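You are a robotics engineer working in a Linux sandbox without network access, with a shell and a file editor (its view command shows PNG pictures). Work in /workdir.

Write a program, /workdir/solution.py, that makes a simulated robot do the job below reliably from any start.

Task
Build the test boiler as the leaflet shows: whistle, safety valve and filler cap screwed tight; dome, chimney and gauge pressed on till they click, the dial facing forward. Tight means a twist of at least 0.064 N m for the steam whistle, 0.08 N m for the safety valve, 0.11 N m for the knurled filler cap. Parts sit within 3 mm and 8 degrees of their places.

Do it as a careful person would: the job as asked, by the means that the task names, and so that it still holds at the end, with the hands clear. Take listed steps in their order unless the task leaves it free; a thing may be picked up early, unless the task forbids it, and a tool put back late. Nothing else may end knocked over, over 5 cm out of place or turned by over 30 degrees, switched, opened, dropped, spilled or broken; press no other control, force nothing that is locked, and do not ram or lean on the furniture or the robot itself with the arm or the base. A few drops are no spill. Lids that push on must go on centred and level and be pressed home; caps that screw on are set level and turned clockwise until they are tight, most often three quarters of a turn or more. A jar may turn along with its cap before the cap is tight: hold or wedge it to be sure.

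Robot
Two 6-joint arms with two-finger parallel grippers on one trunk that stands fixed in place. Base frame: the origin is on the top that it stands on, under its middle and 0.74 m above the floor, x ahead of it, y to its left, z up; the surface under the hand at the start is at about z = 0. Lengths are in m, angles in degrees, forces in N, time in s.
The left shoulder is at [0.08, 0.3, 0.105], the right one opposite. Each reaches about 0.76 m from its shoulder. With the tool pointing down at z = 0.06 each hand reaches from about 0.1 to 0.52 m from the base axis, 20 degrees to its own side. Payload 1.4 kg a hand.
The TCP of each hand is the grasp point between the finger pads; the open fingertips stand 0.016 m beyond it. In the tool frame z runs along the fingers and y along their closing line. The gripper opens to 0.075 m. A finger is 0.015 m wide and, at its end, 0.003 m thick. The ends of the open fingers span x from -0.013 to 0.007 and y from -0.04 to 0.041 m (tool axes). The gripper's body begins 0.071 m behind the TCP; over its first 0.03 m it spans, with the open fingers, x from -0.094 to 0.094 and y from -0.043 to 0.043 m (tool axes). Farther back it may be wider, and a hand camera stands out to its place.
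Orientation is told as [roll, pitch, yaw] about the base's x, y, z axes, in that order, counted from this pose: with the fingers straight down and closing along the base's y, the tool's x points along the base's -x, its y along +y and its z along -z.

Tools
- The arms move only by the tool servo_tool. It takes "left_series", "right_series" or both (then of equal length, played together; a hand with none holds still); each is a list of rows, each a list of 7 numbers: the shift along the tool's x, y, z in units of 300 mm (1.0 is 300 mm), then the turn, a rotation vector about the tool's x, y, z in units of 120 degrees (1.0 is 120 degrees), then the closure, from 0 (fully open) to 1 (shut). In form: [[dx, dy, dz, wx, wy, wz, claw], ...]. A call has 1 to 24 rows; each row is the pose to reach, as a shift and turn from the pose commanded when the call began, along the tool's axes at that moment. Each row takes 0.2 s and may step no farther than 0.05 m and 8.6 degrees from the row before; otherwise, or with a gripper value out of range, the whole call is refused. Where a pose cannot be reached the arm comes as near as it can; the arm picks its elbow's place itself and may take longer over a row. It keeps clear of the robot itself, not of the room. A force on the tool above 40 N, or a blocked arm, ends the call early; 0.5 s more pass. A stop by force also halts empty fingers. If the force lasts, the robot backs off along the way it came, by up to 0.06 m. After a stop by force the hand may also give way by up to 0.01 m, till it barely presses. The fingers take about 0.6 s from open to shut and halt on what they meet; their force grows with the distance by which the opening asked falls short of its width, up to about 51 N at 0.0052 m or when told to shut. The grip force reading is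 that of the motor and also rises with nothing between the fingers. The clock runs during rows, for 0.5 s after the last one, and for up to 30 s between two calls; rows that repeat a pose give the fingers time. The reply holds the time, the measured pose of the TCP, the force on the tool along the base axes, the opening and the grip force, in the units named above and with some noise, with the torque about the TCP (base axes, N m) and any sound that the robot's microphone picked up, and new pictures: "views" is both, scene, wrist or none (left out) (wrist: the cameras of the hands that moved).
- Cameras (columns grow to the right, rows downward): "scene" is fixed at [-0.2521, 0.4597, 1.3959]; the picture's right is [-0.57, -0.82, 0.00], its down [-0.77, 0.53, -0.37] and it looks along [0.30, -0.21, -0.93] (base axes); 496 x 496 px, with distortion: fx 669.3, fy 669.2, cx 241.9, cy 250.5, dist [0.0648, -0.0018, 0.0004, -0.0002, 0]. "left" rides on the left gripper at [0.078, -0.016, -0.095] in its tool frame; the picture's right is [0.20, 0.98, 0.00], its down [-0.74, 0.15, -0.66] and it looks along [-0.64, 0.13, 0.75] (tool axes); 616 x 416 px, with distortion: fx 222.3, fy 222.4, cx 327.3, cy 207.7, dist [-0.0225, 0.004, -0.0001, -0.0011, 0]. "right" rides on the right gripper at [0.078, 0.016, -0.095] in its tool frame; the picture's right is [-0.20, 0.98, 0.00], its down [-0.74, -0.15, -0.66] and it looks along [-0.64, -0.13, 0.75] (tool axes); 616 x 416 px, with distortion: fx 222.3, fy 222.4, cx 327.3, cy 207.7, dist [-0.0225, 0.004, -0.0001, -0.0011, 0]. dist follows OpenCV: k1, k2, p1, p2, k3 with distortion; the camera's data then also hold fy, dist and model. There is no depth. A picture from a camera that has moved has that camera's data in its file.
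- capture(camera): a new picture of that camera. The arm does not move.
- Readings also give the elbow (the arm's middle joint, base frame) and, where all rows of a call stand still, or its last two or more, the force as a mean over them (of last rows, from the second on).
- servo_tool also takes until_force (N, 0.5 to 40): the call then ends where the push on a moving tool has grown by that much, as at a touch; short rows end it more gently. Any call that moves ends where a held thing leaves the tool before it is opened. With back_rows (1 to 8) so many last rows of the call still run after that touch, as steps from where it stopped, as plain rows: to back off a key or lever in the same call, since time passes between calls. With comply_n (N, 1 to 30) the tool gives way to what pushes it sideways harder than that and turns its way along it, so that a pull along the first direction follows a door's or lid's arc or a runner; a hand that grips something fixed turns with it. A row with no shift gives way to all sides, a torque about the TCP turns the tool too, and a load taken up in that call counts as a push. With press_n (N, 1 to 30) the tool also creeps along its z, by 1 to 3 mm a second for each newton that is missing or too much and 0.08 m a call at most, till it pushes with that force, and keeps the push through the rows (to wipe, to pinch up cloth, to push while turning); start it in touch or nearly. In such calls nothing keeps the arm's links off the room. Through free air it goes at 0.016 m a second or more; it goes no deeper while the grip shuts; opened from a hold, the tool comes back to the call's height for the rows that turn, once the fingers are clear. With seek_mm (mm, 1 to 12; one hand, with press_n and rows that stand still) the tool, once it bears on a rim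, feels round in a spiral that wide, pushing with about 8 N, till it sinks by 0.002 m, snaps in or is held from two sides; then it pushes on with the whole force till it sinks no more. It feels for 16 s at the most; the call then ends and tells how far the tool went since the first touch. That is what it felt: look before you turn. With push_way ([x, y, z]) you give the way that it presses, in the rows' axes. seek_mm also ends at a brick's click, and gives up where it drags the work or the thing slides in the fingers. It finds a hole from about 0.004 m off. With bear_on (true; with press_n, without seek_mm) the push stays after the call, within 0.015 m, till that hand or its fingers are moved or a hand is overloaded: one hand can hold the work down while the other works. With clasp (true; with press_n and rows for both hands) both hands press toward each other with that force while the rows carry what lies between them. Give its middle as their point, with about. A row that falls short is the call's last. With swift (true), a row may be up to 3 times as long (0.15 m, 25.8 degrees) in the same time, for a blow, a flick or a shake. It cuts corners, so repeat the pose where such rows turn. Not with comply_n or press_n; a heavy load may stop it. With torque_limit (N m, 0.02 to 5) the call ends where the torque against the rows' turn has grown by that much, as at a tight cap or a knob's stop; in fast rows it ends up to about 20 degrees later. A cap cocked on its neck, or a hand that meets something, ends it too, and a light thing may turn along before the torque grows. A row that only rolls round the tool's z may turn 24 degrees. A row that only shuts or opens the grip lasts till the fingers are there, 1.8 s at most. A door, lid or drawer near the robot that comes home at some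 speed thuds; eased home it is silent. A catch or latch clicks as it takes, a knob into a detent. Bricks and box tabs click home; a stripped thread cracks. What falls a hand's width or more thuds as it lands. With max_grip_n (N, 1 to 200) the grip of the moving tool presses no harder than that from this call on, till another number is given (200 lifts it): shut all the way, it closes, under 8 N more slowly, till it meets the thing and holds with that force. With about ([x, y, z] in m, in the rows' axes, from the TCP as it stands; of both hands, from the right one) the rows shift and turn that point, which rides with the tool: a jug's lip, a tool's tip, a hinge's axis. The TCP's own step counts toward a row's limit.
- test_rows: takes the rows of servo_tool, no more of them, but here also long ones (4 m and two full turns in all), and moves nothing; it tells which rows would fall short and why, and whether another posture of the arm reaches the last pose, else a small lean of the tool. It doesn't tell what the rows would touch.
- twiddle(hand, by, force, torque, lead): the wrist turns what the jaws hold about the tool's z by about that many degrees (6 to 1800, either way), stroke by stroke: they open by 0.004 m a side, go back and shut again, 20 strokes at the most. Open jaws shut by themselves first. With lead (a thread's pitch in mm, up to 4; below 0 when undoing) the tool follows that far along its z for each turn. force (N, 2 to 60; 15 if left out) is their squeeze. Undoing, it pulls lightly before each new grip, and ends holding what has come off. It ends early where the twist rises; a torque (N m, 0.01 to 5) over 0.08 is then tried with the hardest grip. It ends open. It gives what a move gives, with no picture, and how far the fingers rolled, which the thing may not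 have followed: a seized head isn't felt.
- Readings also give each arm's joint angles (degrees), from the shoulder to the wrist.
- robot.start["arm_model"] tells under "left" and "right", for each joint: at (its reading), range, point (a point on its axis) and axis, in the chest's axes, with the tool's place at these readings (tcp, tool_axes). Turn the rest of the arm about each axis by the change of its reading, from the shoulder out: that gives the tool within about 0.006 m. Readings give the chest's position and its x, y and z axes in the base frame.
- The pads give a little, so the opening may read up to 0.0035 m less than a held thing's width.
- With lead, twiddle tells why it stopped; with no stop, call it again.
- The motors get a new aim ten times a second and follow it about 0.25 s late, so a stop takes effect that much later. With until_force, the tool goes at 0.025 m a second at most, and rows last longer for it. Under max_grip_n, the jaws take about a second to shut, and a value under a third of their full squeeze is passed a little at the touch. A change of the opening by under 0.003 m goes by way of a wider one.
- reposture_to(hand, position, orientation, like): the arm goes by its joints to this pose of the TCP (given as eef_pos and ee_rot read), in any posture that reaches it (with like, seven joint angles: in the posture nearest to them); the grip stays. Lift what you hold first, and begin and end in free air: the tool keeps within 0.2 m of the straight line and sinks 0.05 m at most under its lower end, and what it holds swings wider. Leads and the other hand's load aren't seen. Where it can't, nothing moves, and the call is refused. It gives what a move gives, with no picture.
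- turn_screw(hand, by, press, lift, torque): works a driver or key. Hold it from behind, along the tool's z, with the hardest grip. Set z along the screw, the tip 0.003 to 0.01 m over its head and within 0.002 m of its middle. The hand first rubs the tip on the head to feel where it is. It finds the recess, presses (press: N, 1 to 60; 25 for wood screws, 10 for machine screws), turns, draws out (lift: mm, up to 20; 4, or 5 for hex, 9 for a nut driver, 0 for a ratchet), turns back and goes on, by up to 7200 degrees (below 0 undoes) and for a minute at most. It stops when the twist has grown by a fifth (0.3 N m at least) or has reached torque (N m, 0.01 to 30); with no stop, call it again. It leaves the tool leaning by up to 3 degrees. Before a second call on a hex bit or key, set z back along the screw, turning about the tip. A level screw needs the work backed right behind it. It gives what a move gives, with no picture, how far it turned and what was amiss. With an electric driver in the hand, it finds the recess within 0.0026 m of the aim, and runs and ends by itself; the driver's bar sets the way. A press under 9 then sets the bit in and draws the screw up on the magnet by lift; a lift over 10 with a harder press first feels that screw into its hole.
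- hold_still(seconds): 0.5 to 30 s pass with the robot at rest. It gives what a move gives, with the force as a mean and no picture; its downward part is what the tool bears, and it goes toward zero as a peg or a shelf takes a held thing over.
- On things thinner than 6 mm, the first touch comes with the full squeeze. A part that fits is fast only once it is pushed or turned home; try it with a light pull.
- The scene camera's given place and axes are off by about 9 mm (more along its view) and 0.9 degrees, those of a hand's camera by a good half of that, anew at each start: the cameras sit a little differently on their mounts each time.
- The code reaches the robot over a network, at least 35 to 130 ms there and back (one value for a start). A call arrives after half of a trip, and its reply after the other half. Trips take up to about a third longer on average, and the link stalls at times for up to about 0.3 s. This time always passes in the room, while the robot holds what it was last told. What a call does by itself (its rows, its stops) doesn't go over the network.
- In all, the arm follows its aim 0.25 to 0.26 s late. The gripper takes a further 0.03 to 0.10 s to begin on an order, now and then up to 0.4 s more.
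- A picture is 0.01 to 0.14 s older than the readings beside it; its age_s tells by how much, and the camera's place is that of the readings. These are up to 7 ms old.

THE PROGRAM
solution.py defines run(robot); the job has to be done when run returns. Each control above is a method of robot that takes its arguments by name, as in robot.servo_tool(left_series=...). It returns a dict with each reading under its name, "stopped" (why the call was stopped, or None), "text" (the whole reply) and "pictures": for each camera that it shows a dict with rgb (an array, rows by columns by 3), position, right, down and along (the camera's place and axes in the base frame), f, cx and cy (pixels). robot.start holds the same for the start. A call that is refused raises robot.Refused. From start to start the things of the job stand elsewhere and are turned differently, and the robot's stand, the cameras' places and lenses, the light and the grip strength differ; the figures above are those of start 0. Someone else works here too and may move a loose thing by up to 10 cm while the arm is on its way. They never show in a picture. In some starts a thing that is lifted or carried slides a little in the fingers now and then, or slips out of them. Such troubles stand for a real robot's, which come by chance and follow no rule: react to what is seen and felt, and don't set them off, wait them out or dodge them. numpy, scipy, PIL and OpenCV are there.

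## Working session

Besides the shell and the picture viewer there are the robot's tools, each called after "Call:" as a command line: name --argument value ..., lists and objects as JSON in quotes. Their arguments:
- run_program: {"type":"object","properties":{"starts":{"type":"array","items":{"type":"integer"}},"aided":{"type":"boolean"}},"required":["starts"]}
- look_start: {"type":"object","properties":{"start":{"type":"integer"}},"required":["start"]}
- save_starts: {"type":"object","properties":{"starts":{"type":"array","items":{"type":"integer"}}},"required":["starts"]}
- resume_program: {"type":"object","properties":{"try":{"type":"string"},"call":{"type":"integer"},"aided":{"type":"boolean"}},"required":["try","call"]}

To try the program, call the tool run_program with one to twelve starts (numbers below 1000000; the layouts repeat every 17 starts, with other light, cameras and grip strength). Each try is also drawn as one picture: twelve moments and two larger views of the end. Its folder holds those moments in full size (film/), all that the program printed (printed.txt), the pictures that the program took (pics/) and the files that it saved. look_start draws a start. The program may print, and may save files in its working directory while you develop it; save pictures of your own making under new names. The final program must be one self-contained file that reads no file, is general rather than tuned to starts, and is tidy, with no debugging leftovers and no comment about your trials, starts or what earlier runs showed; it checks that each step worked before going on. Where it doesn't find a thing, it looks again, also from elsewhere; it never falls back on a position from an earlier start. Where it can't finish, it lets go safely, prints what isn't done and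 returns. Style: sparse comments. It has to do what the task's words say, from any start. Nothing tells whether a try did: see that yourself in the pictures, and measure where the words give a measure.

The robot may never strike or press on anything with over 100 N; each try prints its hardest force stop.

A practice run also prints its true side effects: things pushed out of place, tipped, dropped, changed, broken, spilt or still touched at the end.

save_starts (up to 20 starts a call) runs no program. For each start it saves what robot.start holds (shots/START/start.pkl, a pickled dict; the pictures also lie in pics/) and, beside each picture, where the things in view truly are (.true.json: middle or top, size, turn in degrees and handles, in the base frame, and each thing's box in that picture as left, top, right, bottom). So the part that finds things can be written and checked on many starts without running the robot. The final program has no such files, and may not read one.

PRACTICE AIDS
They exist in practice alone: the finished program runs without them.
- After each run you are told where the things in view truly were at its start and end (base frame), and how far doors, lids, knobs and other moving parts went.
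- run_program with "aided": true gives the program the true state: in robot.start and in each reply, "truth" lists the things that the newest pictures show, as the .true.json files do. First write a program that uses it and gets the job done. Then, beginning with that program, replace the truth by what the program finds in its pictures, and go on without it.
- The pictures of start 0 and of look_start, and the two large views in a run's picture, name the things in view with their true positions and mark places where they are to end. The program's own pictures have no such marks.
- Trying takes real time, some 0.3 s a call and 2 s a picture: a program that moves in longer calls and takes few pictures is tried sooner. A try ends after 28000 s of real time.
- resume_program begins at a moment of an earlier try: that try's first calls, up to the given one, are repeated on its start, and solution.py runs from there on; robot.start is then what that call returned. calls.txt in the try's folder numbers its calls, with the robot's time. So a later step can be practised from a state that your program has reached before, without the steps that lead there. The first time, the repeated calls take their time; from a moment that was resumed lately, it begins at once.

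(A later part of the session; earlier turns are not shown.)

```bash
cd /workdir; cat src/h_step.py
```

```text
# ---------------------------------------------------------------- one part, from where it stands to its seat

# Where to try next after landing on the rim, along the tool's x and y: the camera is least sure along x.
PROBES = np.array([(0, 0), (0, 0), (1, 0), (-1, 0), (0, 1), (0, -1), (1.9, .6), (-1.9, -.6), (.6, -1.9), (-.6, 1.9),
                   (1.5, -1.4), (-1.5, 1.4)]) * MM
SLIDE = spread((4, .15, 4.5), (.3, 4.5, .5))
SHOVE = spread((8, 8, .3), (.1, .1, 8))
SHOULDER, PRESS = np.eye(6)[1], 16


class Step:
    def __init__(self, job, part, plan, stopover):
        self.job, self.world, self.part, self.stopover = job, job.world, part, stopover
        self.thing, self.base = job.things[part.name], job.things[part.base]
        self.arm, self.grasp, self.contact, self.spin = plan.arm, plan.grasp, plan.contact, plan.spin
        self.side, self.width = plan.side, plan.side.width
        self.righting, self.reviewed, self.turned = self.thing.fallen, False, 0.
        self.home = stopover if self.righting else job.homes[part.name]

    def seat(self):
        return self.base.pose @ self.part.seat @ turn(z=self.spin)

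    def target(self, height, aside=(0, 0)):
        """The tool's pose that puts the held thing this high over its seat."""
        tool = above(self.seat(), height) @ inv(self.thing.local)
        return shift(*(level(tool)[:2, :2] @ aside)) @ tool

    def offset(self):
        return between(self.seat(), self.thing.pose)

    def photograph(self):
        """Takes a picture; the first one at a place also shows whether anything there has been moved."""
        self.arm.look()
        if not self.reviewed:
            self.reviewed = True
            self.job.review(self.arm.view)

    def look(self):
        self.photograph()
        fits = [self.world.spot(self.arm.view, thing) for thing in (*self.job.works, self.thing)]
        dbg(self, 'look', fs(fits), 'off', vec(self.offset()), tru(self), 'hand', vec(untwist(self.thing.local @ self.grasp)) if self.arm.load else '')  #DBG
        if fits[0].shown > .6 and not any(fit.good for fit in fits[:-1]):
            self.job.works[0].lost = True
            raise Trouble('the firebox is not where it was')
        if self.arm.load and not fits[-1].good:
            raise Trouble(f'the {self.part.name} has shifted in the fingers')
        return fits

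    def approach(self, goal, look):
        """Enters a tight place by the way that leads out of it, correcting by sight."""
        arm, start = self.arm, goal()
        q = arm.posture(start, DEG)
        if q is None or arm.own_room(q) < 0:
            raise Trouble(f'the {arm.name} arm cannot reach its goal')
        space = Space(arm, arm.gap, arm.load)
        way, q = space.exit(start, q)
        self.job.travel(arm, q)
        for stretch in (way[-2:2:-1], way[2::-1]):
            if stretch:
                look()
                arm.move(*(goal() @ inv(start) @ T for T in stretch))

    # ---- taking

    def taking(self):
        return (self.thing.pose if self.righting else level(self.thing.pose)) @ self.grasp

    def sight(self):
        self.photograph()
        before = self.thing.pose
        fit = self.world.spot(self.arm.view, self.thing)
        dbg(self, 'sight', fs([fit]), vec(between(self.arm.pose, self.taking())), tru(self))  #DBG
        self.thing.lost = not fit.good
        if not fit.good or fit.jolted and norm((self.thing.pose - before)[:2, 3]) > 6 * MM:
            raise Trouble(f'the {self.part.name} is not where it was')

    def fetch(self):
        arm, thing = self.arm, self.thing
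        arm.grip(opening_for(self.width))
        thing.jolt = doubts(SHOVE, pose(thing.pose[:3, :3].T, thing.shape.bounds.mean(0)))
        self.approach(self.taking, self.sight)
        self.sight()
        if self.part.torque and not self.righting:
            self.orient()
        if arm.miss(self.taking()) > 1.5 * MM:
            arm.settle(self.taking(), 1.5 * MM)
            self.sight()
        arm.grip(0, self.part.force)
        if abs(arm.gap - self.width) > 5 * MM:
            arm.grip(opening_for(self.width))
            thing.lost = True
            raise Trouble(f'the {self.part.name} is not between the fingers')
        if thing.parent is None and not self.righting:
            self.home = level(thing.pose)
        thing.attach(arm)
        arm.load, arm.held, thing.jolt = thing, arm.gap, None
        thing.loosen(np.where(self.side.play < ANY, spread(3, 2.5), spread(.3, .5)), self.contact)
        self.world.assume(arm, thing, inv(self.grasp) @ self.contact, self.side.play, self.contact)
        fits = arm.look(thing)
        dbg(self, 'held', fs(fits), vec(untwist(thing.local @ self.grasp)), tru(self), 'swell %.3f' % thing.swell.value)  #DBG
        thing.jolt = doubts(SLIDE + spread(0, (0 if self.side.rights else 2, 0, 0)), self.contact)
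        thing.steady, self.reviewed = True, False
        arm.push = np.array([0, 0, self.part.weight])
        self.job.leave(arm)
        fits = arm.look(thing)
        dbg(self, 'lifted', fs(fits), vec(untwist(thing.local @ self.grasp)), tru(self))  #DBG
        if fits[0].jolted:
            self.job.leave(arm)

    def orient(self):
        before = self.thing.local
        self.arm.orient(self.thing)
        change = inv(self.thing.local) @ before
        self.grasp, self.contact = change @ self.grasp, change @ self.contact
        self.spin -= heading(change)

    def release(self, parent, opening):
        arm, thing = self.arm, self.thing
        thing.attach(parent)
        thing.loosen(spread(.5, .7))
        thing.jolt, thing.steady, arm.load = doubts(spread(3, 3)), False, None
        if arm.push.any():
            arm.push = np.zeros(3)
            arm.drive([arm.q], free=False)
        arm.grip(min(opening, FULL_GAP))

    def let_go(self):
        self.release(self.base, self.width + self.part.release)
        self.thing.ground = 'wood'

    def put_back(self):
        arm, thing = self.arm, self.thing
        self.job.leave(arm)
        self.approach(lambda: above(self.home, 5 * MM) @ inv(thing.local), lambda: arm.look(thing))
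        arm.push = np.zeros(3)
        arm.move(above(self.home, -3 * MM) @ inv(thing.local), pace=.1, free=False)
        self.release(None, opening_for(self.width))
        thing.forget(self.home, spread((4, 4, 1), (.1, .1, 4)))
        thing.ground, thing.lost = 'tray', self.righting

    def fix(self):
        """Takes in that the part sits in its seat."""
        self.thing.jolt = None
        self.thing.forget(self.part.seat @ turn(z=self.spin), spread((.4, .4, .15), (.1, .1, .2)), self.base)

    # ---- finding the seat

    def bring(self):
        self.approach(lambda: self.target(self.part.depth + 6 * MM), self.look)
        self.look()
        if Space(self.arm, self.arm.gap, without=[self.thing]).room_at(self.target(0)) < 0:
            raise Trouble(f'the hand has no room to set the {self.part.name}')

    def align(self, joints, within):
        """Brings the held thing to where these joint angles would have it."""
        arm = self.arm
        for _ in range(3):
            if arm.miss(arm.bent(joints(), np.zeros(6))[0]) > 3 * MM:
                arm.follow([joints()], free=False)
            arm.dither(joints())
            self.look()
            off = between(self.thing.pose, arm.bent(joints(), np.zeros(6))[0] @ self.thing.local)
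            dbg(self, 'align', vec(off))  #DBG
            if norm(off[:2]) < within:
                return

    def lever(self, q):
        """How far the held thing rises as the shoulder turns."""
        T, J = self.arm.bent(q, self.arm.slack)
        return T[2, :3] @ (J[:3, 1] + np.cross(J[3:, 1], self.thing.local[:3, 3]))

    def dip(self, aside, over, within):
        """Lowers the part on to the seat's rim by the shoulder alone, so that no other joint's friction turns it aside."""
        arm, lever = self.arm, self.lever

        def joints(height):
            q = arm.need(self.target(self.part.depth, aside))
            return q + SHOULDER * height / lever(q)

        self.align(lambda: joints(over), within)
        fall = joints(-5.5 * MM - 3 * lever(arm.q) ** 2 / STIFFNESS[1]) - joints(max(over, self.offset()[2] - self.part.depth))
        arm.drive([arm.q + fall * k / 6 for k in range(1, 7)], free=False)
        dbg(self, 'dipped', np.array(aside) / MM, vec(self.offset()), arm.reply[arm.name + '_eef_pos'], arm.heard)  #DBG
        arm.look()  #DBG
        dbg(self, 'true', tru(self))  #DBG
        return self.offset()[2] - self.part.depth

    def lift(self, height):
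        arm, rise = self.arm, height - self.offset()[2]
        if arm.solve(above(arm.pose, rise), arm.q) is None:
            arm.drive([arm.q + SHOULDER * rise / self.lever(arm.q)], free=False)
        else:
            arm.move(above(arm.pose, rise), pace=.2, free=False)

    def touch_rim(self, give):
        """Takes in that the part stands on the rim: the touch tells the depth that one camera cannot."""
        self.thing.loosen_depth(self.arm.camera)
        rim = above(self.part.seat @ turn(z=self.spin), self.part.depth - give)
        self.world.assume(self.base, self.thing, rim, spread((ANY, ANY, .4), ANY))
        dbg(self, 'sounded', vec(self.offset()), tru(self))  #DBG

    def sound(self):
        """Stands the part on the rim beside its seat, and tells the joint angles there."""
        for _ in range(2):
            felt = self.dip(np.array([4, 4] if self.part.foot else [0, 4.5]) * MM, 5 * MM, 1.2 * MM)
            self.touch_rim(.5 * MM)
            touch = self.arm.q
            self.lift(self.part.depth + 4 * MM)
            if abs(felt) < 4 * MM:
                break
        return touch

    def sunk(self, touch):
        """How far the held thing is below where it was at these joint angles."""
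        return (self.arm.bent(touch, self.arm.slack)[0] @ self.thing.local)[2, 3] - self.thing.pose[2, 3]

    def enter(self):
        """Lowers the fitting till it sinks farther than where it stood on the top of its stud."""
        self.bring()
        touches = [self.sound()]
        for aside in PROBES:
            self.dip(aside, 3 * MM, .4 * MM)
            dbg(self, 'sunk', np.array([self.sunk(t) for t in touches]) / MM)  #DBG
            if max(map(self.sunk, touches)) > .45 * self.part.free:
                return
            touches.append(self.arm.q)
            self.lift(self.part.depth + 3 * MM)
        raise Trouble(f'the {self.part.name} does not go on its stud')

    # ---- parts that lie in their seats

    def tipped(self, corner, roll, pitch, height, inside):
        """The tool's pose with one corner of the foot lowest, at these fractions of the lips' height and the leeway."""
        foot = self.part.foot
        pivot = shift(*corner * foot.half)
        tilt = pivot @ turn(x=-corner[1] * roll * DEG) @ turn(y=corner[0] * pitch * foot.pitch * DEG) @ inv(pivot)
        return self.seat() @ shift(*(-corner * inside * foot.leeway), height * self.part.depth) @ tilt @ inv(self.thing.local)

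    def tip_in(self):
        """Puts a corner in first and slides it to the lips, which then guide the rest."""
        arm, space = self.arm, Space(self.arm, self.arm.gap, without=[self.thing])
        ways = [(np.array([x, y]), roll) for x in (1, -1) for y in (1, -1) for roll in (10, 7)]
        corner, roll = max(ways, key=lambda way: way[1] * ease(space, [self.tipped(*way, 1, z, 1) for z in (.3, 2.3)], 6 * MM))
        dbg(self, 'corner', corner, roll)  #DBG
        if self.part.weight:
            self.approach(lambda: self.tipped(corner, roll, 1, 2, 1), self.look)
        else:
            arm.move(self.tipped(corner, roll, 1, 1.6, 1), pace=.4, free=False)
        self.look()
        arm.move(*(self.tipped(corner, roll, 1, z, 1) for z in (1.3, .4)), pace=.1, free=False)
        dbg(self, 'corner in', vec(self.offset()))  #DBG
        arm.move(*(self.tipped(corner, roll, pitch, .4, (-1, 1)) for pitch in (1, 0)), pace=.07, free=False)
        dbg(self, 'edge in', vec(self.offset()))  #DBG
        arm.move(self.tipped(corner, roll, 0, .4, (0, -.8)), pace=.07, free=False)
        dbg(self, 'side', vec(self.offset()))  #DBG
        arm.push[:2] = self.part.weight / 2 * corner[1] * self.seat()[:2, 1]
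        arm.move(*(self.tipped(corner, 0, 0, z, (0, -.4)) for z in (.3, -.15)), pace=.1, free=False)
        dbg(self, 'level', vec(self.offset()))  #DBG
        arm.push[:2] = 0
        arm.move(self.target(-1.5 * MM), pace=.1, free=False)

    def lies_home(self):
        off = self.offset()
        return (abs(off[:2]) < self.part.foot.leeway + 2 * MM).all() and \
            off[2] + abs(off[[4, 3]]) @ self.part.foot.half < .65 * self.part.depth

    def lay(self):
        for _ in range(3):
            if not self.part.weight:
                self.bring()
                self.sound()
            self.tip_in()
            self.look()
            if self.lies_home():
                break
            self.lift(self.part.depth + 6 * MM)
        else:
            raise Trouble(f'the {self.part.name} does not go into its seat')
        self.let_go()
        self.job.leave(self.arm)
        self.fix()
        self.thing.jolt = doubts(spread(3, 4))
        fit = self.look()[-1]
        if not fit.good or fit.jolted and not self.lies_home():
            self.thing.lost = not fit.good
            raise Trouble(f'the {self.part.name} does not lie in its seat')
        self.thing.jolt = None

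    # ---- fittings that screw on

    def astride(self, yaw):
        """The tool's pose around the fitting as it stands on its stud."""
        return self.base.pose @ self.part.seat @ shift(z=self.proud()) @ turn(z=yaw) @ self.grasp

    def proud(self):
        return max(self.part.thread - self.turned * self.part.lead, 0)

    def sweep(self, margin):
        """The ends of the widest stroke that leaves the hand this much room, or as much as it has at the start."""
        arm, space = self.arm, Space(self.arm, self.width + self.part.release, without=[self.thing])

        def room(yaw):
            goals = [above(self.astride(yaw), height - self.proud()) for height in (0, 5 * MM)]
            joints = [arm.posture(goal, 3 * DEG) for goal in goals]
            if any(q is None for q in joints):
                return -np.inf
            return min(*map(space.room_at, goals), *(arm.own_room(q) - SELF_MARGIN for q in joints))

        ends, margin = [self.spin, self.spin], min(margin, room(self.spin) - .5 * MM)
        for _ in range(14 * (margin > -5 * MM)):
            for k, step in enumerate((-10 * DEG, 10 * DEG)):
                if ends[1] - ends[0] < 155 * DEG and room(ends[k] + 1.5 * step) > margin:
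                    ends[k] += step
        return ends

    def plan_strokes(self, margin):
        """Picks the grasp for turning, upright unless a lean gives far wider strokes, and tells their ends."""
        ways = []
        for lean in (0, -10, -20):
            self.grasp = self.part.grasp(self.contact, lean)
            ends = self.sweep(margin)
            if np.ptp(ends) > 25 * DEG:
                ways.append((np.ptp(ends) + 5 * lean * DEG, lean, ends))
        if not ways:
            raise Trouble(f'the hand has no room to turn the {self.part.name}')
        _, lean, ends = max(ways)
        self.grasp = self.part.grasp(self.contact, lean)
        dbg(self, 'strokes', [(w[1], round(np.ptp(w[2]) / DEG)) for w in ways])  #DBG
        return ends

    def stroke(self, angle):
        """Turns the fitting clockwise about its stud and tells the twist that is left at the end."""
        axis, start = self.base.pose @ self.part.seat, self.arm.pose
        turns = np.linspace(0, -angle, int(angle / (7.5 * DEG)) + 2)[1:]
        self.arm.move(*(axis @ shift(z=t * self.part.lead) @ turn(z=t) @ inv(axis) @ start for t in turns), pace=1.3, free=False)
        self.turned += angle
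        return self.arm.moment[2]

    def tighten(self, low, high):
        """Turns stroke by stroke, till the fingers have twice slipped on it with ample twist."""
        arm, yaw, twists, firm = self.arm, self.spin, [], 0
        dbg(self, 'sweep', round(low / DEG), round(yaw / DEG), round(high / DEG))  #DBG
        while firm < 2:
            if self.turned > 2 * TURNS * 2 * np.pi:
                raise Trouble(f'the {self.part.name} does not come tight')
            if not arm.load:
                self.thing.local = self.part.seat @ shift(z=self.proud())
                wanted = 0 if firm else TURNS * 2 * np.pi - self.turned
                start, yaw = yaw, min(low + max(wanted, 0) + 45 * DEG, high)
                arm.move(*map(self.astride, np.linspace(start, yaw, int(abs(yaw - start) / (7.5 * DEG)) + 2)[1:]), pace=1.3)
                if len(twists) in (0, 1, 2, 5):
                    fits = arm.look(*self.job.works)
                    dbg(self, 'back', fs(fits), vec(between(arm.pose, self.astride(yaw))), tru(self))  #DBG
                arm.settle(self.astride(yaw), 2 * MM)
                arm.grip(0, self.part.force)
                if abs(arm.gap - self.width) > 5 * MM:
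                    arm.grip(self.width + self.part.release)
                    self.thing.lost = True
                    raise Trouble(f'the {self.part.name} has come off its stud')
            twists.append(self.stroke(yaw - low))
            yaw = low
            tight = twists[-1] - min(np.median(twists[:5]), .08) > 1.35 * self.part.torque
            firm = firm + 1 if tight and self.turned > (TURNS - .2) * 2 * np.pi else 0
            dbg(self, 'stroke', round(self.turned / DEG), arm.moment, ((arm.aim - arm.q) / DEG).round(2)[5], firm, extra(arm.reply))  #DBG
            self.let_go() if arm.load else arm.grip(self.width + self.part.release)

    def screw(self):
        arm = self.arm
        self.enter()
        arm.move(self.target(self.part.thread - 1.5 * MM), pace=.06, free=False)
        ends = self.plan_strokes(6 * MM)
        if norm(untwist(self.thing.local @ self.grasp) / spread(4, 6)) > 1 or self.spin - ends[0] < 15 * DEG:
            self.let_go()
        for margin in (9 * MM, 12 * MM, None):
            try:
                self.tighten(*ends)
                break
            except (Stopped, Slipped):
                self.let_go() if arm.load else arm.grip(self.width + self.part.release)
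                self.job.leave(arm)
                if margin is None:
                    raise Hopeless(f'the {self.part.name} cannot be turned home')
                self.approach(lambda: self.astride(self.spin), lambda: arm.look(*self.job.works))
                ends = self.plan_strokes(margin)
        if 'crack' in arm.heard:
            raise Hopeless(f'the thread of the {self.part.name} is stripped')
        self.fix()
        self.job.leave(arm)

    # ---- fittings that click on

    def clicked(self):
        sounds = [sound for sound in self.arm.heard if sound in ('snap', 'click', 'pop')]
        return bool(sounds) and sounds[-1] != 'pop'

    def press(self):
        arm = self.arm
        self.bring()
        arm.heard.clear()
        for k, aside in enumerate(PROBES * (1.2 if self.part.name == 'gauge' else 1.8)):
            self.dip(aside, 3 * MM, .7 * MM)
            for _ in range(3):
                height, home = self.offset()[2], self.clicked()
                arm.bear_down(PRESS)
                dbg(self, 'press', vec(self.offset()), arm.moment, arm.heard)  #DBG
                missed = self.offset()[2] < -6 * MM
                if home or missed or height - self.offset()[2] < MM:
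                    break
            arm.relax()
            if self.clicked():
                break
            if missed:
                self.job.works[0].lost = True
                raise Trouble(f'the {self.part.name} has met no stud')
            if k < 2 and self.offset()[2] > .45 * self.part.depth:
                self.touch_rim(.8 * MM)
            self.lift(self.part.depth + 3 * MM)
        else:
            raise Trouble(f'the {self.part.name} does not click')
        self.let_go()
        self.fix()
        self.job.leave(arm)
        self.thing.loosen(spread(0, (0, 0, 4)))
        self.look()
        if not self.clicked() or self.thing.period and abs(self.offset()[5]) > 6 * DEG:
            raise Trouble(f'the {self.part.name} does not sit as it should')

    def carry_out(self):
        """Tells whether the part is now in its seat, and not just at a stopover."""
        self.fetch()
        if self.stopover is not None:
            self.home = self.stopover
            self.put_back()
            self.job.recover()
            return False
        save(self.arm.robot, (self.job, self), self.thing.name + '_held')  #DBG
        if self.part.torque:
            self.screw()
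        elif self.part.clicks:
            self.press()
        else:
            self.lay()
        self.arm.look()  #DBG
        truly(self.arm.robot, self.thing.name, self.base.name)  #DBG
        return True
```

```bash
cd /workdir; cat src/i_job.py
```

```text
# ---------------------------------------------------------------- the job

# Tool poses for a first and a second look over the table: x, y and heading toward the arm's own side, and z.
LOOKOUTS = [[(.22, .3, 0, .14), (.22, .3, 45, .14), (.2, .24, 20, .14), (.165, .04, 0, .155)],
            [(.22, .3, 80, .135), (.165, .153, 0, .145), (.2, .17, -50, .15), (.28, .12, 10, .14)]]
# The large things first, for they hide the others or look like them.
SOUGHT = ('firebox', 'barrel', 'leaflet', 'burner', 'chimney', 'dome', 'valve', 'whistle', 'cap', 'gauge')
ATTEMPTS = 10
ASTRAY = spread((30, 30, 3), (.1, .1, 30))


class Job:
    def __init__(self, robot):
        self.robot, self.world = robot, World()
        self.things, self.works, self.homes = self.world.things, [], {}
        self.working, self.step, self.to_do = None, None, list(PARTS)
        self.arms = [Arm(robot, self.world, name) for name in ('left', 'right')]
        self.unsure = [arm for arm in self.arms if not arm.calibrate().good]

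    # ---- getting about

    def leave(self, arm):
        """Draws the hand out to free room."""
        for _ in range(4):
            try:
                way = Space(arm, arm.gap, arm.load).exit(arm.pose, arm.q)[0][1:]
                if way:
                    arm.move(*way, free=False)
                if arm.astray:
                    arm.dither(arm.q)
                return
            except Stopped:
                continue
        raise Trouble(f'the {arm.name} hand cannot get clear')

    def travel(self, arm, q):
        if self.working not in (None, arm):
            self.park()
        self.working = arm
        for straight in (True, False):
            try:
                arm.follow(Space(arm, arm.gap, arm.load).route(q, straight))
                dbg(arm, 'travelled', ((q - arm.q) / DEG).round(1))  #DBG
                return
            except Stopped:
                self.leave(arm)
        raise Trouble(f'the {arm.name} arm is held up on its way')

    def park(self):
        self.leave(self.working)
        self.travel(self.working, FOLDED)

    # ---- finding things

    def view_from(self, arm, q):
        """A list with the view from these joint angles; it is empty if the arm cannot get there."""
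        try:
            if q is not None:
                self.travel(arm, q)
                arm.look()
                return [arm.view]
        except Slipped:
            raise
        except Trouble as trouble:
            print(f'one look is left out: {trouble}')
        return []

    def survey(self):
        sought = [Thing(self.world, name, shift(9), np.zeros(6), ground='table' if name in ('firebox', 'leaflet') else 'tray')
                  for name in SOUGHT]
        views = []
        for lookouts in LOOKOUTS:
            for arm in self.arms:
                for x, y, yaw, z in lookouts:
                    views += self.view_from(arm, arm.posture(shift(x, y * arm.outward, z) @ turn(z=yaw * arm.outward * DEG) @ DOWN))
                    if arm in self.unsure and arm.calibrate().good:
                        self.unsure.remove(arm)
            sought = [thing for thing in sought if not self.world.find(thing, views, on_table)]
            if not sought:
                self.works, self.world.backdrops = [self.things['firebox']], [view.backdrop() for view in views]
                self.homes = {name: level(thing.pose) for name, thing in self.things.items()}
                return
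        raise Hopeless('not found: ' + ', '.join(thing.name for thing in sought))

    def review(self, view):
        loose = [self.things[name] for name in SOUGHT if name != 'leaflet' and self.things[name].parent is None]
        moved = [thing.name for thing in loose if self.world.recheck(view, thing)]
        if moved:
            raise Trouble('moved: ' + ', '.join(moved))

    def vantages(self, arm, place):
        """Free postures that look at a place from various sides."""
        space = Space(arm, arm.gap, arm.load)
        distance = norm((place[:3, 3] - arm.chain.points[0])[:2])
        for ahead, aside, roll in ((0, 0, 0), (-.06, .06, -35), (-.06, -.06, 35), (.08, 0, 0), (0, .13, -60), (0, -.13, 60)):
            angle = bearing(arm, place) + aside / max(distance, .2)
            if angle * arm.outward > max(bearing(arm, place) * arm.outward, 0) + .1 or distance > .7:
                angle = bearing(arm, place)
            for height, lean in ((.13, 0), (.16, 0), (.2, 15), (.24, 30)):
                goal = arm.stance(angle, np.clip(distance + ahead, .16, .42), height, lean * DEG, roll * DEG)
                q = arm.posture(goal)
                if q is not None and space.room_at(goal) > 20 * MM and arm.own_room(q) > 2 * SELF_MARGIN:
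                    yield q
                    break

    def lookouts(self, place):
        arms = sorted(self.arms, key=lambda arm: norm(place[:3, 3] - arm.chain.points[0]) - .15 * (arm is self.working))
        return [(arm, q) for arm in ([self.working] if self.working.load else arms) for q in self.vantages(arm, place)]

    def glance(self, arm, q):
        """Like view_from, also taking in where the view shows the firebox and the barrel on it."""
        views = self.view_from(arm, q)
        for view, landmark in product(views, self.works):
            landmark.lost = landmark.lost and self.world.match(view, landmark).evidence < .05
            if not landmark.lost:
                self.world.spot(view, landmark)
        return views

    def locate(self, thing):
        """Finds a thing again: looks from more and more sides, and then closely at what seems to be it."""
        self.working.look()
        place, views = thing.pose, [self.working.view]
        for lookout in self.lookouts(place):
            views += self.glance(*lookout)
            if not thing.lost:
                return
            thing.jolt, thing.ground = None, 'table' if thing.name == 'firebox' else 'tray'
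            if len(views) > 2 and self.world.find(thing, views[-4:], around(thing, .12 + .025 * len(views)), 4, 0.):
                closer = [view for lookout in self.lookouts(thing.pose)[:3:2] for view in self.glance(*lookout)]
                thing.lost = True
                if self.world.find(thing, views[-3:] + closer, around(thing, .04), 4, .15):
                    return
                thing.forget(place, ASTRAY)
        raise Hopeless(f'the {thing.name} is not to be found')

    # ---- building

    def free_places(self, part):
        """Places on the part's tray, at or between those where things stood at first, nearest to the firebox first."""
        homes = [self.homes[other.name][:3, 3] for other in PARTS if other is part or not (other.foot or part.foot)]
        taken = np.array([thing.middle for thing in self.things.values() if thing.name != part.name])
        places = [(a + b) / 2 for a, b in combinations_with_replacement(homes, 2) if norm(a - b) < .11]
        if part.name == 'burner':
            along = self.homes['barrel'][:3, 0]
            places += [homes[0] + k * along * (along @ (self.homes['barrel'][:3, 3] - homes[0])) for k in (1, 2)]
        places = [place for place in places if norm((taken - place)[:, :2]).min() > .04]
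        return sorted(places, key=lambda place: norm(place - self.works[0].pose[:3, 3]))

    def stopovers(self, part):
        for place, yaw in product(self.free_places(part), (0, 45, -45, 90, -90, 180) if part.name == 'gauge' else (0,)):
            yield shift(*place) @ turn(z=heading(self.homes[part.name]) + yaw * DEG)

    def plan_righting(self, part):
        thing, yaws = self.things[part.name], [0.]
        if part.round:
            thing.spin(np.arctan2(-thing.pose[2, 0], thing.pose[2, 1]))
            self.world.assume(None, thing, thing.pose, spread(ANY, (ANY, ANY, .1)))
            yaws = [yaw for yaw in np.arange(6) * 30 * DEG if abs((thing.pose @ turn(z=yaw))[2, 0]) < .15]
        k, plan, goal = righting(self.arms, part, [thing.pose @ turn(z=yaw) for yaw in yaws], self.free_places(part)[:6])
        thing.spin(yaws[k])
        return Step(self, part, plan, goal)

    def plan(self, part):
        """The step that seats the part; if it has fallen, or no grasp serves well, a step that leads up to that."""
        if self.things[part.name].fallen:
            return self.plan_righting(part)
        start, seat = self.things[part.name].pose, self.things[part.base].pose @ part.seat
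        plan, stopover = choose(self.arms, part, start, seat), None
        value = 2 * plan.value if plan else 0.
        for place in self.stopovers(part):
            if value > .3 or not choose(self.arms, part, None, seat, 1.2 * value + .01):
                break
            first = choose(self.arms, part, start, place, value)
            second = first and choose(self.arms, part, place @ turn(z=first.spin), seat, value)
            if second:
                plan, stopover, value = first, place @ turn(z=first.spin), min(first.value, second.value)
        if plan is None:
            raise Hopeless(f'no arm can take the {part.name} to its place')
        return Step(self, part, plan, stopover)

    def drop(self):
        """Takes in that the load has fallen out of the fingers."""
        arm, thing = self.working, self.working.load
        arm.load, arm.push, thing.steady, thing.lost = None, np.zeros(3), False, True
        thing.forget(shift(*thing.pose[:2, 3]) @ turn(z=heading(thing.pose)), ASTRAY)
        arm.grip(FULL_GAP if thing.name == 'barrel' else opening_for(arm.held))

    def recover(self):
        """Gets back to empty hands in free room, with the places of all things known."""
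        for _ in range(3):
            try:
                self.leave(self.working)
                for thing in [thing for thing in self.things.values() if thing.lost]:
                    self.locate(thing)
                if self.working.load:
                    self.step.put_back()
                    self.leave(self.working)
                return
            except Slipped:
                self.drop()
            except Trouble as trouble:
                print(trouble)
        raise Hopeless('the hand cannot be freed')

    def check_barrel(self):
        barrel = self.things['barrel']
        barrel.loosen(spread((.3, .3, 0), (0, 0, .15)))
        barrel.jolt = doubts(spread(3, 4))
        before = self.world.snapshot()
        fit = self.working.look(*self.works)[-1]
        off = between(PARTS[1].seat, barrel.local)
        dbg(self.working, 'barrel', fs([fit]), vec(off))  #DBG
        if fit.jolted and norm(off / spread(4, 8)) > 1:
            print('the barrel seems to have shifted on its cradles')
        elif fit.jolted:
            self.world.restore(before)
        barrel.jolt = None

    def build(self):
        while self.to_do:
            part = self.to_do[0]
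            for _ in range(ATTEMPTS):
                try:
                    self.step = self.plan(part)
                    dbg(self.step, 'PLAN', part.name, vec(untwist(self.step.grasp)), round(self.step.spin / DEG), 'relay' if self.step.stopover is not None else '')  #DBG
                    if self.step.carry_out():
                        break
                except Trouble as trouble:
                    print(trouble)
                    dbg(self.working, 'TROUBLE', trouble)  #DBG
                    if isinstance(trouble, Slipped):
                        self.drop()
                    self.recover()
            else:
                raise Hopeless(f'the {part.name} could not be fitted')
            self.to_do.pop(0)
            if part.name == 'barrel':
                self.works.append(self.things['barrel'])
            elif part.base == 'barrel':
                self.check_barrel()
            save(self.robot, (self, None), part.name + '_done')  #DBG

    def finish(self):
        """Lets go of anything still held, low over what is beneath it, and folds the arm away."""
        arm = self.working
        if arm is None:
            return
        try:
            if arm.load:
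                self.step.put_back()
        except Trouble:
            with suppress(Trouble):
                arm.send(arm.line([above(arm.pose, -arm.load.pose[2, 3])], .3), until_force=10)
        arm.load, arm.push = None, np.zeros(3)
        with suppress(Trouble):
            arm.grip(max(arm.opening, min(arm.gap + 12 * MM, FULL_GAP)))
            self.park()


def run(robot):
    robot = Spy(robot)  #DBG
    job = Job(robot)
    try:
        job.survey()
        save(robot, (job, None), 'surveyed')  #DBG
        job.build()
    except Exception as trouble:
        print(f'giving up: {trouble}')
        dbg(None, 'GIVING UP', trouble)  #DBG
        __import__('traceback').print_exc(file=sys.stdout)  #DBG
    job.finish()
    print('not done: ' + ', '.join(part.name for part in job.to_do) if job.to_do else 'the boiler is built')
    robot.dump(), flush()  #DBG
```

```bash
cd /workdir; cat src/c_world.py
```

```text
# ---------------------------------------------------------------- what is known

# After how many degrees a thing looks the same again; the others are round.
PERIODS = dict(leaflet=360, firebox=360, barrel=360, burner=180, gauge=360)
# The share of a thing's edges that a picture may match by chance.
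CHANCE = dict(firebox=.33, gauge=.33)
# About which rolls a thing may come to rest after a fall.
ROLLS = dict(burner=(0, 30, 60, 90, 120, 150, 180), barrel=(0, 40, -40, 80, -80), whistle=(0, 70, 90, 110),
             valve=(0, 70, 90, 110, 180), cap=(0, 30, 90, 150, 180), dome=(0, 30, 90, 120, 180), chimney=(0, 75, 90, 105),
             gauge=(0, 70, 90, 110, -70, -90, -110))


def doubts(doubt, frame=EYE):
    """Covariance of a thing's pose from deviations along the axes of a frame that rides on it."""
    G = adjoint(frame) * doubt
    return G @ G.T


class Swell:
    """How much too large a thing's model is, which makes the thing seem farther off."""

    def __init__(self, world):
        self.value, self.slot = 0., world.enter(self, [.007])

    def nudge(self, error):
        self.value += error[0]


class Thing:
    """A rigid thing whose pose is held relative to a parent: an arm, another thing, or the room."""

    def __init__(self, world, name, T, doubt, parent=None, ground='table'):
        self.world, self.name, self.shape, self.hull = world, name, SHAPES.get(name), HULLS.get(name)
        self.local, self.parent, self.ground = T, parent, ground
        self.slot, self.swell = world.enter(self, doubt), Swell(world)
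        self.jolt, self.steady, self.lost, self.period = None, False, False, PERIODS.get(name, 0) * DEG

    @property
    def pose(self):
        return self.parent.pose @ self.local if self.parent else self.local

    @property
    def middle(self):
        return apply(self.pose, self.shape.bounds.mean(0))

    @property
    def fallen(self):
        return self.parent is None and bool(self.local[2, 2] < np.cos(7 * DEG))

    def covers(self, points):
        x = apply(inv(self.pose), points)[:, :2]
        return ((x > self.shape.bounds[0, :2]) & (x < self.shape.bounds[1, :2])).all(1)

    def jacobian(self):
        A = adjoint(inv(self.local)) @ self.parent.jacobian() if self.parent else np.zeros((6, len(self.world.cov)))
        A[:, self.slot] += np.eye(6)
        return A

    def nudge(self, error):
        self.local = self.local @ twist(error)

    def spin(self, yaw):
        """Turns the thing's own frame about its z, with its doubts."""
        F = np.eye(len(self.world.cov))
        F[self.slot, self.slot] = adjoint(turn(z=-yaw))
        self.local, self.world.cov = self.local @ turn(z=yaw), F @ self.world.cov @ F.T

    def loosen(self, doubt, frame=EYE):
        self.world.cov[self.slot, self.slot] += doubts(doubt, frame)

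    def loosen_depth(self, camera):
        """Doubts how far the thing is from the camera, but not how it looks there."""
        g = np.zeros(len(self.world.cov))
        g[self.slot][:3] = self.shape.bounds.mean(0) - (inv(self.pose) @ camera.pose)[:3, 3]
        g[self.swell.slot] = -1
        self.world.cov += np.outer(g, g) * .03 ** 2

    def forget(self, T, doubt, parent=None):
        self.local, self.parent = T, parent
        self.world.cov[self.slot] = self.world.cov[:, self.slot] = 0
        self.loosen(doubt)

    def attach(self, parent):
        self.local, A = self.world.relation(parent, self)
        F = np.eye(len(self.world.cov))
        F[self.slot] = A
        self.world.cov, self.parent = F @ self.world.cov @ F.T, parent


class Lie:
    """A way in which a thing is sought: standing upright, or fallen and about at a given roll."""

    def __init__(self, thing, ground, roll=None):
        self.ground, self.fallen = ground, roll is not None
        self.shape, self.T = rolled(thing.name, roll) if self.fallen else (thing.shape, EYE)
        self.period = 2 * np.pi if self.fallen and roll % 180 else thing.period
        self.pivot = inv(self.T) @ shift(*self.shape.bounds.mean(0)) if self.fallen else EYE


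class World:
    def __init__(self):
        self.cov, self.members, self.things, self.backdrops = np.zeros((0, 0)), [], {}, []

    def enter(self, member, doubt):
        n = len(self.cov)
        self.cov = np.pad(self.cov, (0, len(doubt)))
        self.cov[n:, n:] = np.diag(np.square(doubt))
        self.members.append(member)
        return slice(n, len(self.cov))

    @staticmethod
    def relation(frame, thing):
        """Pose of a thing in another's frame (None: the room), and how it depends on the filter's errors."""
        if frame is None:
            return thing.pose, thing.jacobian()
        T = inv(frame.pose) @ thing.pose
        return T, thing.jacobian() - adjoint(inv(T)) @ frame.jacobian()

    def sighting(self, camera, thing):
        """Like relation, for the pose at which the thing's model would look as the thing does."""
        T, A = self.relation(camera, thing)
        ray = thing.shape.bounds.mean(0) - inv(T)[:3, 3]
        A[:3, thing.swell.slot] += ray[:, None]
        return T @ shift(*ray * thing.swell.value), A

    def snapshot(self):
        return self.cov.copy(), [(member, dict(vars(member))) for member in self.members]

    def restore(self, snapshot):
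        self.cov = snapshot[0].copy()
        for member, values in snapshot[1]:
            vars(member).update(values)

    def nudge(self, error):
        for member in self.members:
            member.nudge(error[member.slot])

    def measure(self, A, residual, noise):
        gain = self.cov @ A.T @ np.linalg.inv(A @ self.cov @ A.T + np.diag(np.square(noise)))
        self.nudge(gain @ residual)
        self.shrink(gain @ A @ self.cov)

    def shrink(self, amount):
        self.cov = self.cov - (amount + amount.T) / 2

    def assume(self, frame, thing, T, noise, point=EYE):
        """Takes in that a point of the thing lies at T in the frame; infinite noise leaves that freedom alone."""
        now, A = self.relation(frame, thing)
        known = np.isfinite(noise)
        self.measure((adjoint(inv(point)) @ A)[known], between(now @ point, T)[known], noise[known])

    def match(self, view, thing, jolt=None):
        """Fits a thing in a view; with a jolt, as if it had that much more doubt."""
        (T, A), others = self.sighting(view.camera, thing), view.scenery(thing)
        middle = shift(*thing.shape.bounds.mean(0))
        ray = unit(inv(T @ middle)[:3, 3]) * .5 * MM * (1 + .04 / norm(np.ptp(thing.shape.bounds, axis=0)))
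        floor = adjoint(middle) @ np.c_[np.diag(spread(.12, .08)), np.r_[ray, 0, 0, 0]]
        cov = A @ self.cov @ A.T + floor @ floor.T + (0 if jolt is None else jolt)
        fit = track(lambda at: Outline(view.picture, thing.shape, at, others, thing.ground), T, cov)
        chance = CHANCE.get(thing.name, .21)
        enough = chance + .03 if jolt is not None else .2 if thing.name == 'firebox' else chance - .04
        fit.cov, fit.jolt, fit.good = cov, jolt, fit.score > enough and fit.surprise < 6
        fit.shown = min(fit.count / (50 + 1500 * np.ptp(thing.shape.bounds[:, 0])), 1) * (fit.count > 20)
        fit.evidence = (fit.merit - chance) * fit.shown
        return fit

    def accept(self, camera, thing, fit):
        if fit.jolt is not None:
            self.cov[thing.slot, thing.slot] += fit.jolt
        T, A = self.sighting(camera, thing)
        link = self.cov @ A.T
        gain = link @ np.linalg.inv(fit.cov)
        goal = T @ twist(A @ gain @ between(T, fit.T))
        self.nudge(gain @ between(T, fit.T))
        self.nudge(gain @ between(self.sighting(camera, thing)[0], goal))
        self.shrink(link @ fit.info @ np.linalg.inv(np.eye(6) + fit.cov @ fit.info) @ link.T)

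    def spot(self, view, thing):
        """Takes in where a view shows a thing: near its known place, or else after the jolt that it may have had."""
        fit = self.match(view, thing)
        fit.jolted = False
        if thing.jolt is not None:
            wide = self.match(view, thing, thing.jolt)
            fit.gain = wide.merit - fit.merit  #DBG
            if wide.good and (wide.merit > fit.merit + .09 or not fit.good):
                wide.gain = fit.gain  #DBG
                fit, wide.jolted = wide, True
        if fit.good and (fit.jolted or not thing.steady):
            self.accept(view.camera, thing, fit)
        return fit

    def follow_up(self, thing, lie, lead, seen, views, rise):
        """Takes the thing to be where one view suggests, and sums up how well all views bear that out."""
        evidence, shown, tilt = 0., 0., 10 if lie.fallen else .1
        for view in [lead] + [view for view in views if view is not lead]:
            with view.recalled():
                if view is lead:
                    thing.forget(view.camera.pose @ seen, np.zeros(6))
                    thing.loosen(spread((200, 200, rise), (tilt, tilt, 90 if lie.period else 3)), lie.pivot)
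                    self.assume(view.camera, thing, seen @ lie.pivot, spread((4, 4, ANY), (ANY, ANY, 6)), lie.pivot)
                fit = self.match(view, thing)
                TRACE.append('%d/%d' % (100 * fit.merit, fit.count) if fit.count else '-')  #DBG
                if thing.lost and fit.shown:
                    colour = tint(view.picture, thing.shape, fit.T, view.scenery(thing))
                    fit.evidence = fit.shown * (max(fit.merit, 0) + .5 * colour - .4)
                    TRACE.append('c%d' % (100 * colour))  #DBG
                evidence, shown = evidence + fit.evidence, shown + fit.shown
                if fit.good and fit.evidence > 0:
                    self.accept(view.camera, thing, fit)
                elif view is lead:
                    return -1.
        return evidence - shown * self.misgiving(thing) if thing.lost and evidence > 0 else evidence

    def misgiving(self, thing):
        """What speaks against a place: it is taken, the thing could not rest so, or it looked alike there before."""
        points = apply(thing.pose, thing.hull.points[::3])
        gap = min(other.hull.distance(apply(inv(other.pose), points)).min() for other in self.things.values()
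                  if other is not thing and not other.lost)
        if gap < -6 * MM:
            return 1.
        unsteady = min(abs(wrap(np.arccos(thing.pose[2, 2].clip(-1, 1)), np.pi / 2)) / (20 * DEG), 1) * (gap > 3 * MM)
        earlier = [(.1, .3)]
        for view in self.backdrops:
            with view.recalled():
                fit = self.match(view, thing)
            earlier.append((max(fit.merit, 0), fit.shown))
        merits, weights = np.transpose(earlier)
        TRACE.append('old%d' % (100 * np.average(merits, weights=weights)))  #DBG
        return np.average(merits, weights=weights) + .05 * thing.fallen + .15 * unsteady

    def shot(self, view, *kept):
        """A view's picture, with all but these things blanked out, and its camera's pose."""
        with view.recalled():
            return view.picture.without(view.scenery(*kept)), view.camera.pose

    def leads(self, thing, views, allowed):
        """Where the views suggest that a thing is: rate, lie, view, and pose in its camera's frame and in the room."""
        if thing.name == 'leaflet':
            yield from self.leaflet_leads(thing, views)
            return
        rolls = ROLLS.get(thing.name, ()) if thing.lost else ()
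        for beneath in (None, self.things['firebox']) if rolls else (None,):
            lies = [Lie(thing, 'wood' if beneath else thing.ground, roll) for roll in (None, *rolls)]
            for view in views:
                shot = self.shot(view, thing, beneath)
                for lie in lies:
                    places, blur = places_shown(*shot, lie)
                    keep = allowed(places) & (beneath is None or beneath.covers(places[:, :3]))
                    for rate, T in scan([shot], lie, places[keep], blur):
                        yield rate, lie, view, inv(shot[1]) @ T, T

    def leaflet_leads(self, leaflet, views):
        """No single view shows much of the leaflet, so its places are rated in all of them at once."""
        shots, lie = [self.shot(view, leaflet) for view in views], Lie(leaflet, 'table')
        places = np.mgrid[.3:.7:.012, -.6:.6:.02, .133:.134, -130 * DEG:-50 * DEG:3.5 * DEG].reshape(4, -1).T
        for rate, T in scan(shots, leaflet, places, 7):
            place = np.array([[*apply(T, leaflet.shape.bounds.mean(0)), heading(T)]])
            k = np.argmax([rate_places(*shot, leaflet, place, 7, 1) for shot in shots])
            yield rate, lie, views[k], inv(shots[k][1]) @ T, T

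    def find(self, thing, views, allowed, rise=.3, least=.12):
        """Searches the views for a thing at an allowed place; its floor is sure to `rise` mm. If lost, it may have fallen."""
        before, best, tried = self.snapshot(), None, []
        thing.forget(shift(9), np.zeros(6))
        leads = sorted(self.leads(thing, views, allowed), key=lambda lead: -lead[0])
        for rate, lie, view, seen, T in leads:
            if best and rate < (.45 if thing.lost else .7) * leads[0][0]:
                break
            rivals = [other for way, other in tried if way is lie]
            if len(rivals) > (2 if lie.fallen else 3) or any(alike(lie, T, other) for other in rivals):
                continue
            tried.append((lie, T))
            flips = lie.period > np.pi and thing.name != 'leaflet' and allowed(np.array([[*T[:3, 3], heading(T) + np.pi]]))[0]
            for yaw in (0, np.pi) if flips else (0,):
                TRACE.clear()  #DBG
                self.restore(before)
                evidence = self.follow_up(thing, lie, view, seen @ turn(z=yaw) @ lie.T, views, rise)
                dbg(None, 'lead', thing.name, '%.2f' % rate, whereabouts(thing, lie), 'ev %.2f' % evidence, *TRACE)  #DBG
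                if evidence > least:
                    best, least = self.snapshot(), evidence
        self.restore(best or before)
        if best:
            self.things[thing.name], thing.lost = thing, False
        return bool(best)

    def recheck(self, view, thing):
        """Takes in a view of a loose thing, searching all around if it matches poorly. Tells whether it has been moved."""
        fit = self.match(view, thing)
        if fit.shown > .6 and fit.merit < .5:
            if self.find(thing, [view], around(thing, .14), 2, max(fit.evidence, 0) + .13):
                return True
        if fit.good and fit.evidence > .05:
            self.accept(view.camera, thing, fit)
        return False


def on_table(places):
    return (norm(places[:, :2]) < .85) & (places[:, 0] > .03)


def around(thing, radius):
    """Allows places near a thing's own; the long things do not turn end for end."""
    T, swing = thing.pose, (60 if thing.name in ('firebox', 'barrel') else 180) * DEG
    return lambda places: on_table(places) & (norm(places[:, :2] - T[:2, 3]) < radius) & (abs(wrap(places[:, 3] - heading(T))) <= swing)


class View:
    """A picture, with its camera and with the arm as it stood then."""

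    def __init__(self, camera, picture, extras=()):
        self.camera, self.picture, self.extras, self.arm = camera, picture, list(extras), camera.parent
        self.joints = self.arm and (self.arm.q, self.arm.slack)

    def scenery(self, *but):
        """All other shapes, with their poses in the camera's frame."""
        back = inv(self.camera.pose)
        return [(t.shape, back @ t.pose) for t in self.camera.world.things.values() if t not in but] + self.extras

    def backdrop(self):
        """The same view with all known things blanked out."""
        rest = copy.copy(self)
        with self.recalled():
            rest.picture = self.picture.without(self.scenery(), 8)
        return rest

    @contextmanager
    def recalled(self):
        now = self.arm and self.arm.imagine(*self.joints)
        yield
        if self.arm:
            self.arm.imagine(*now)
```

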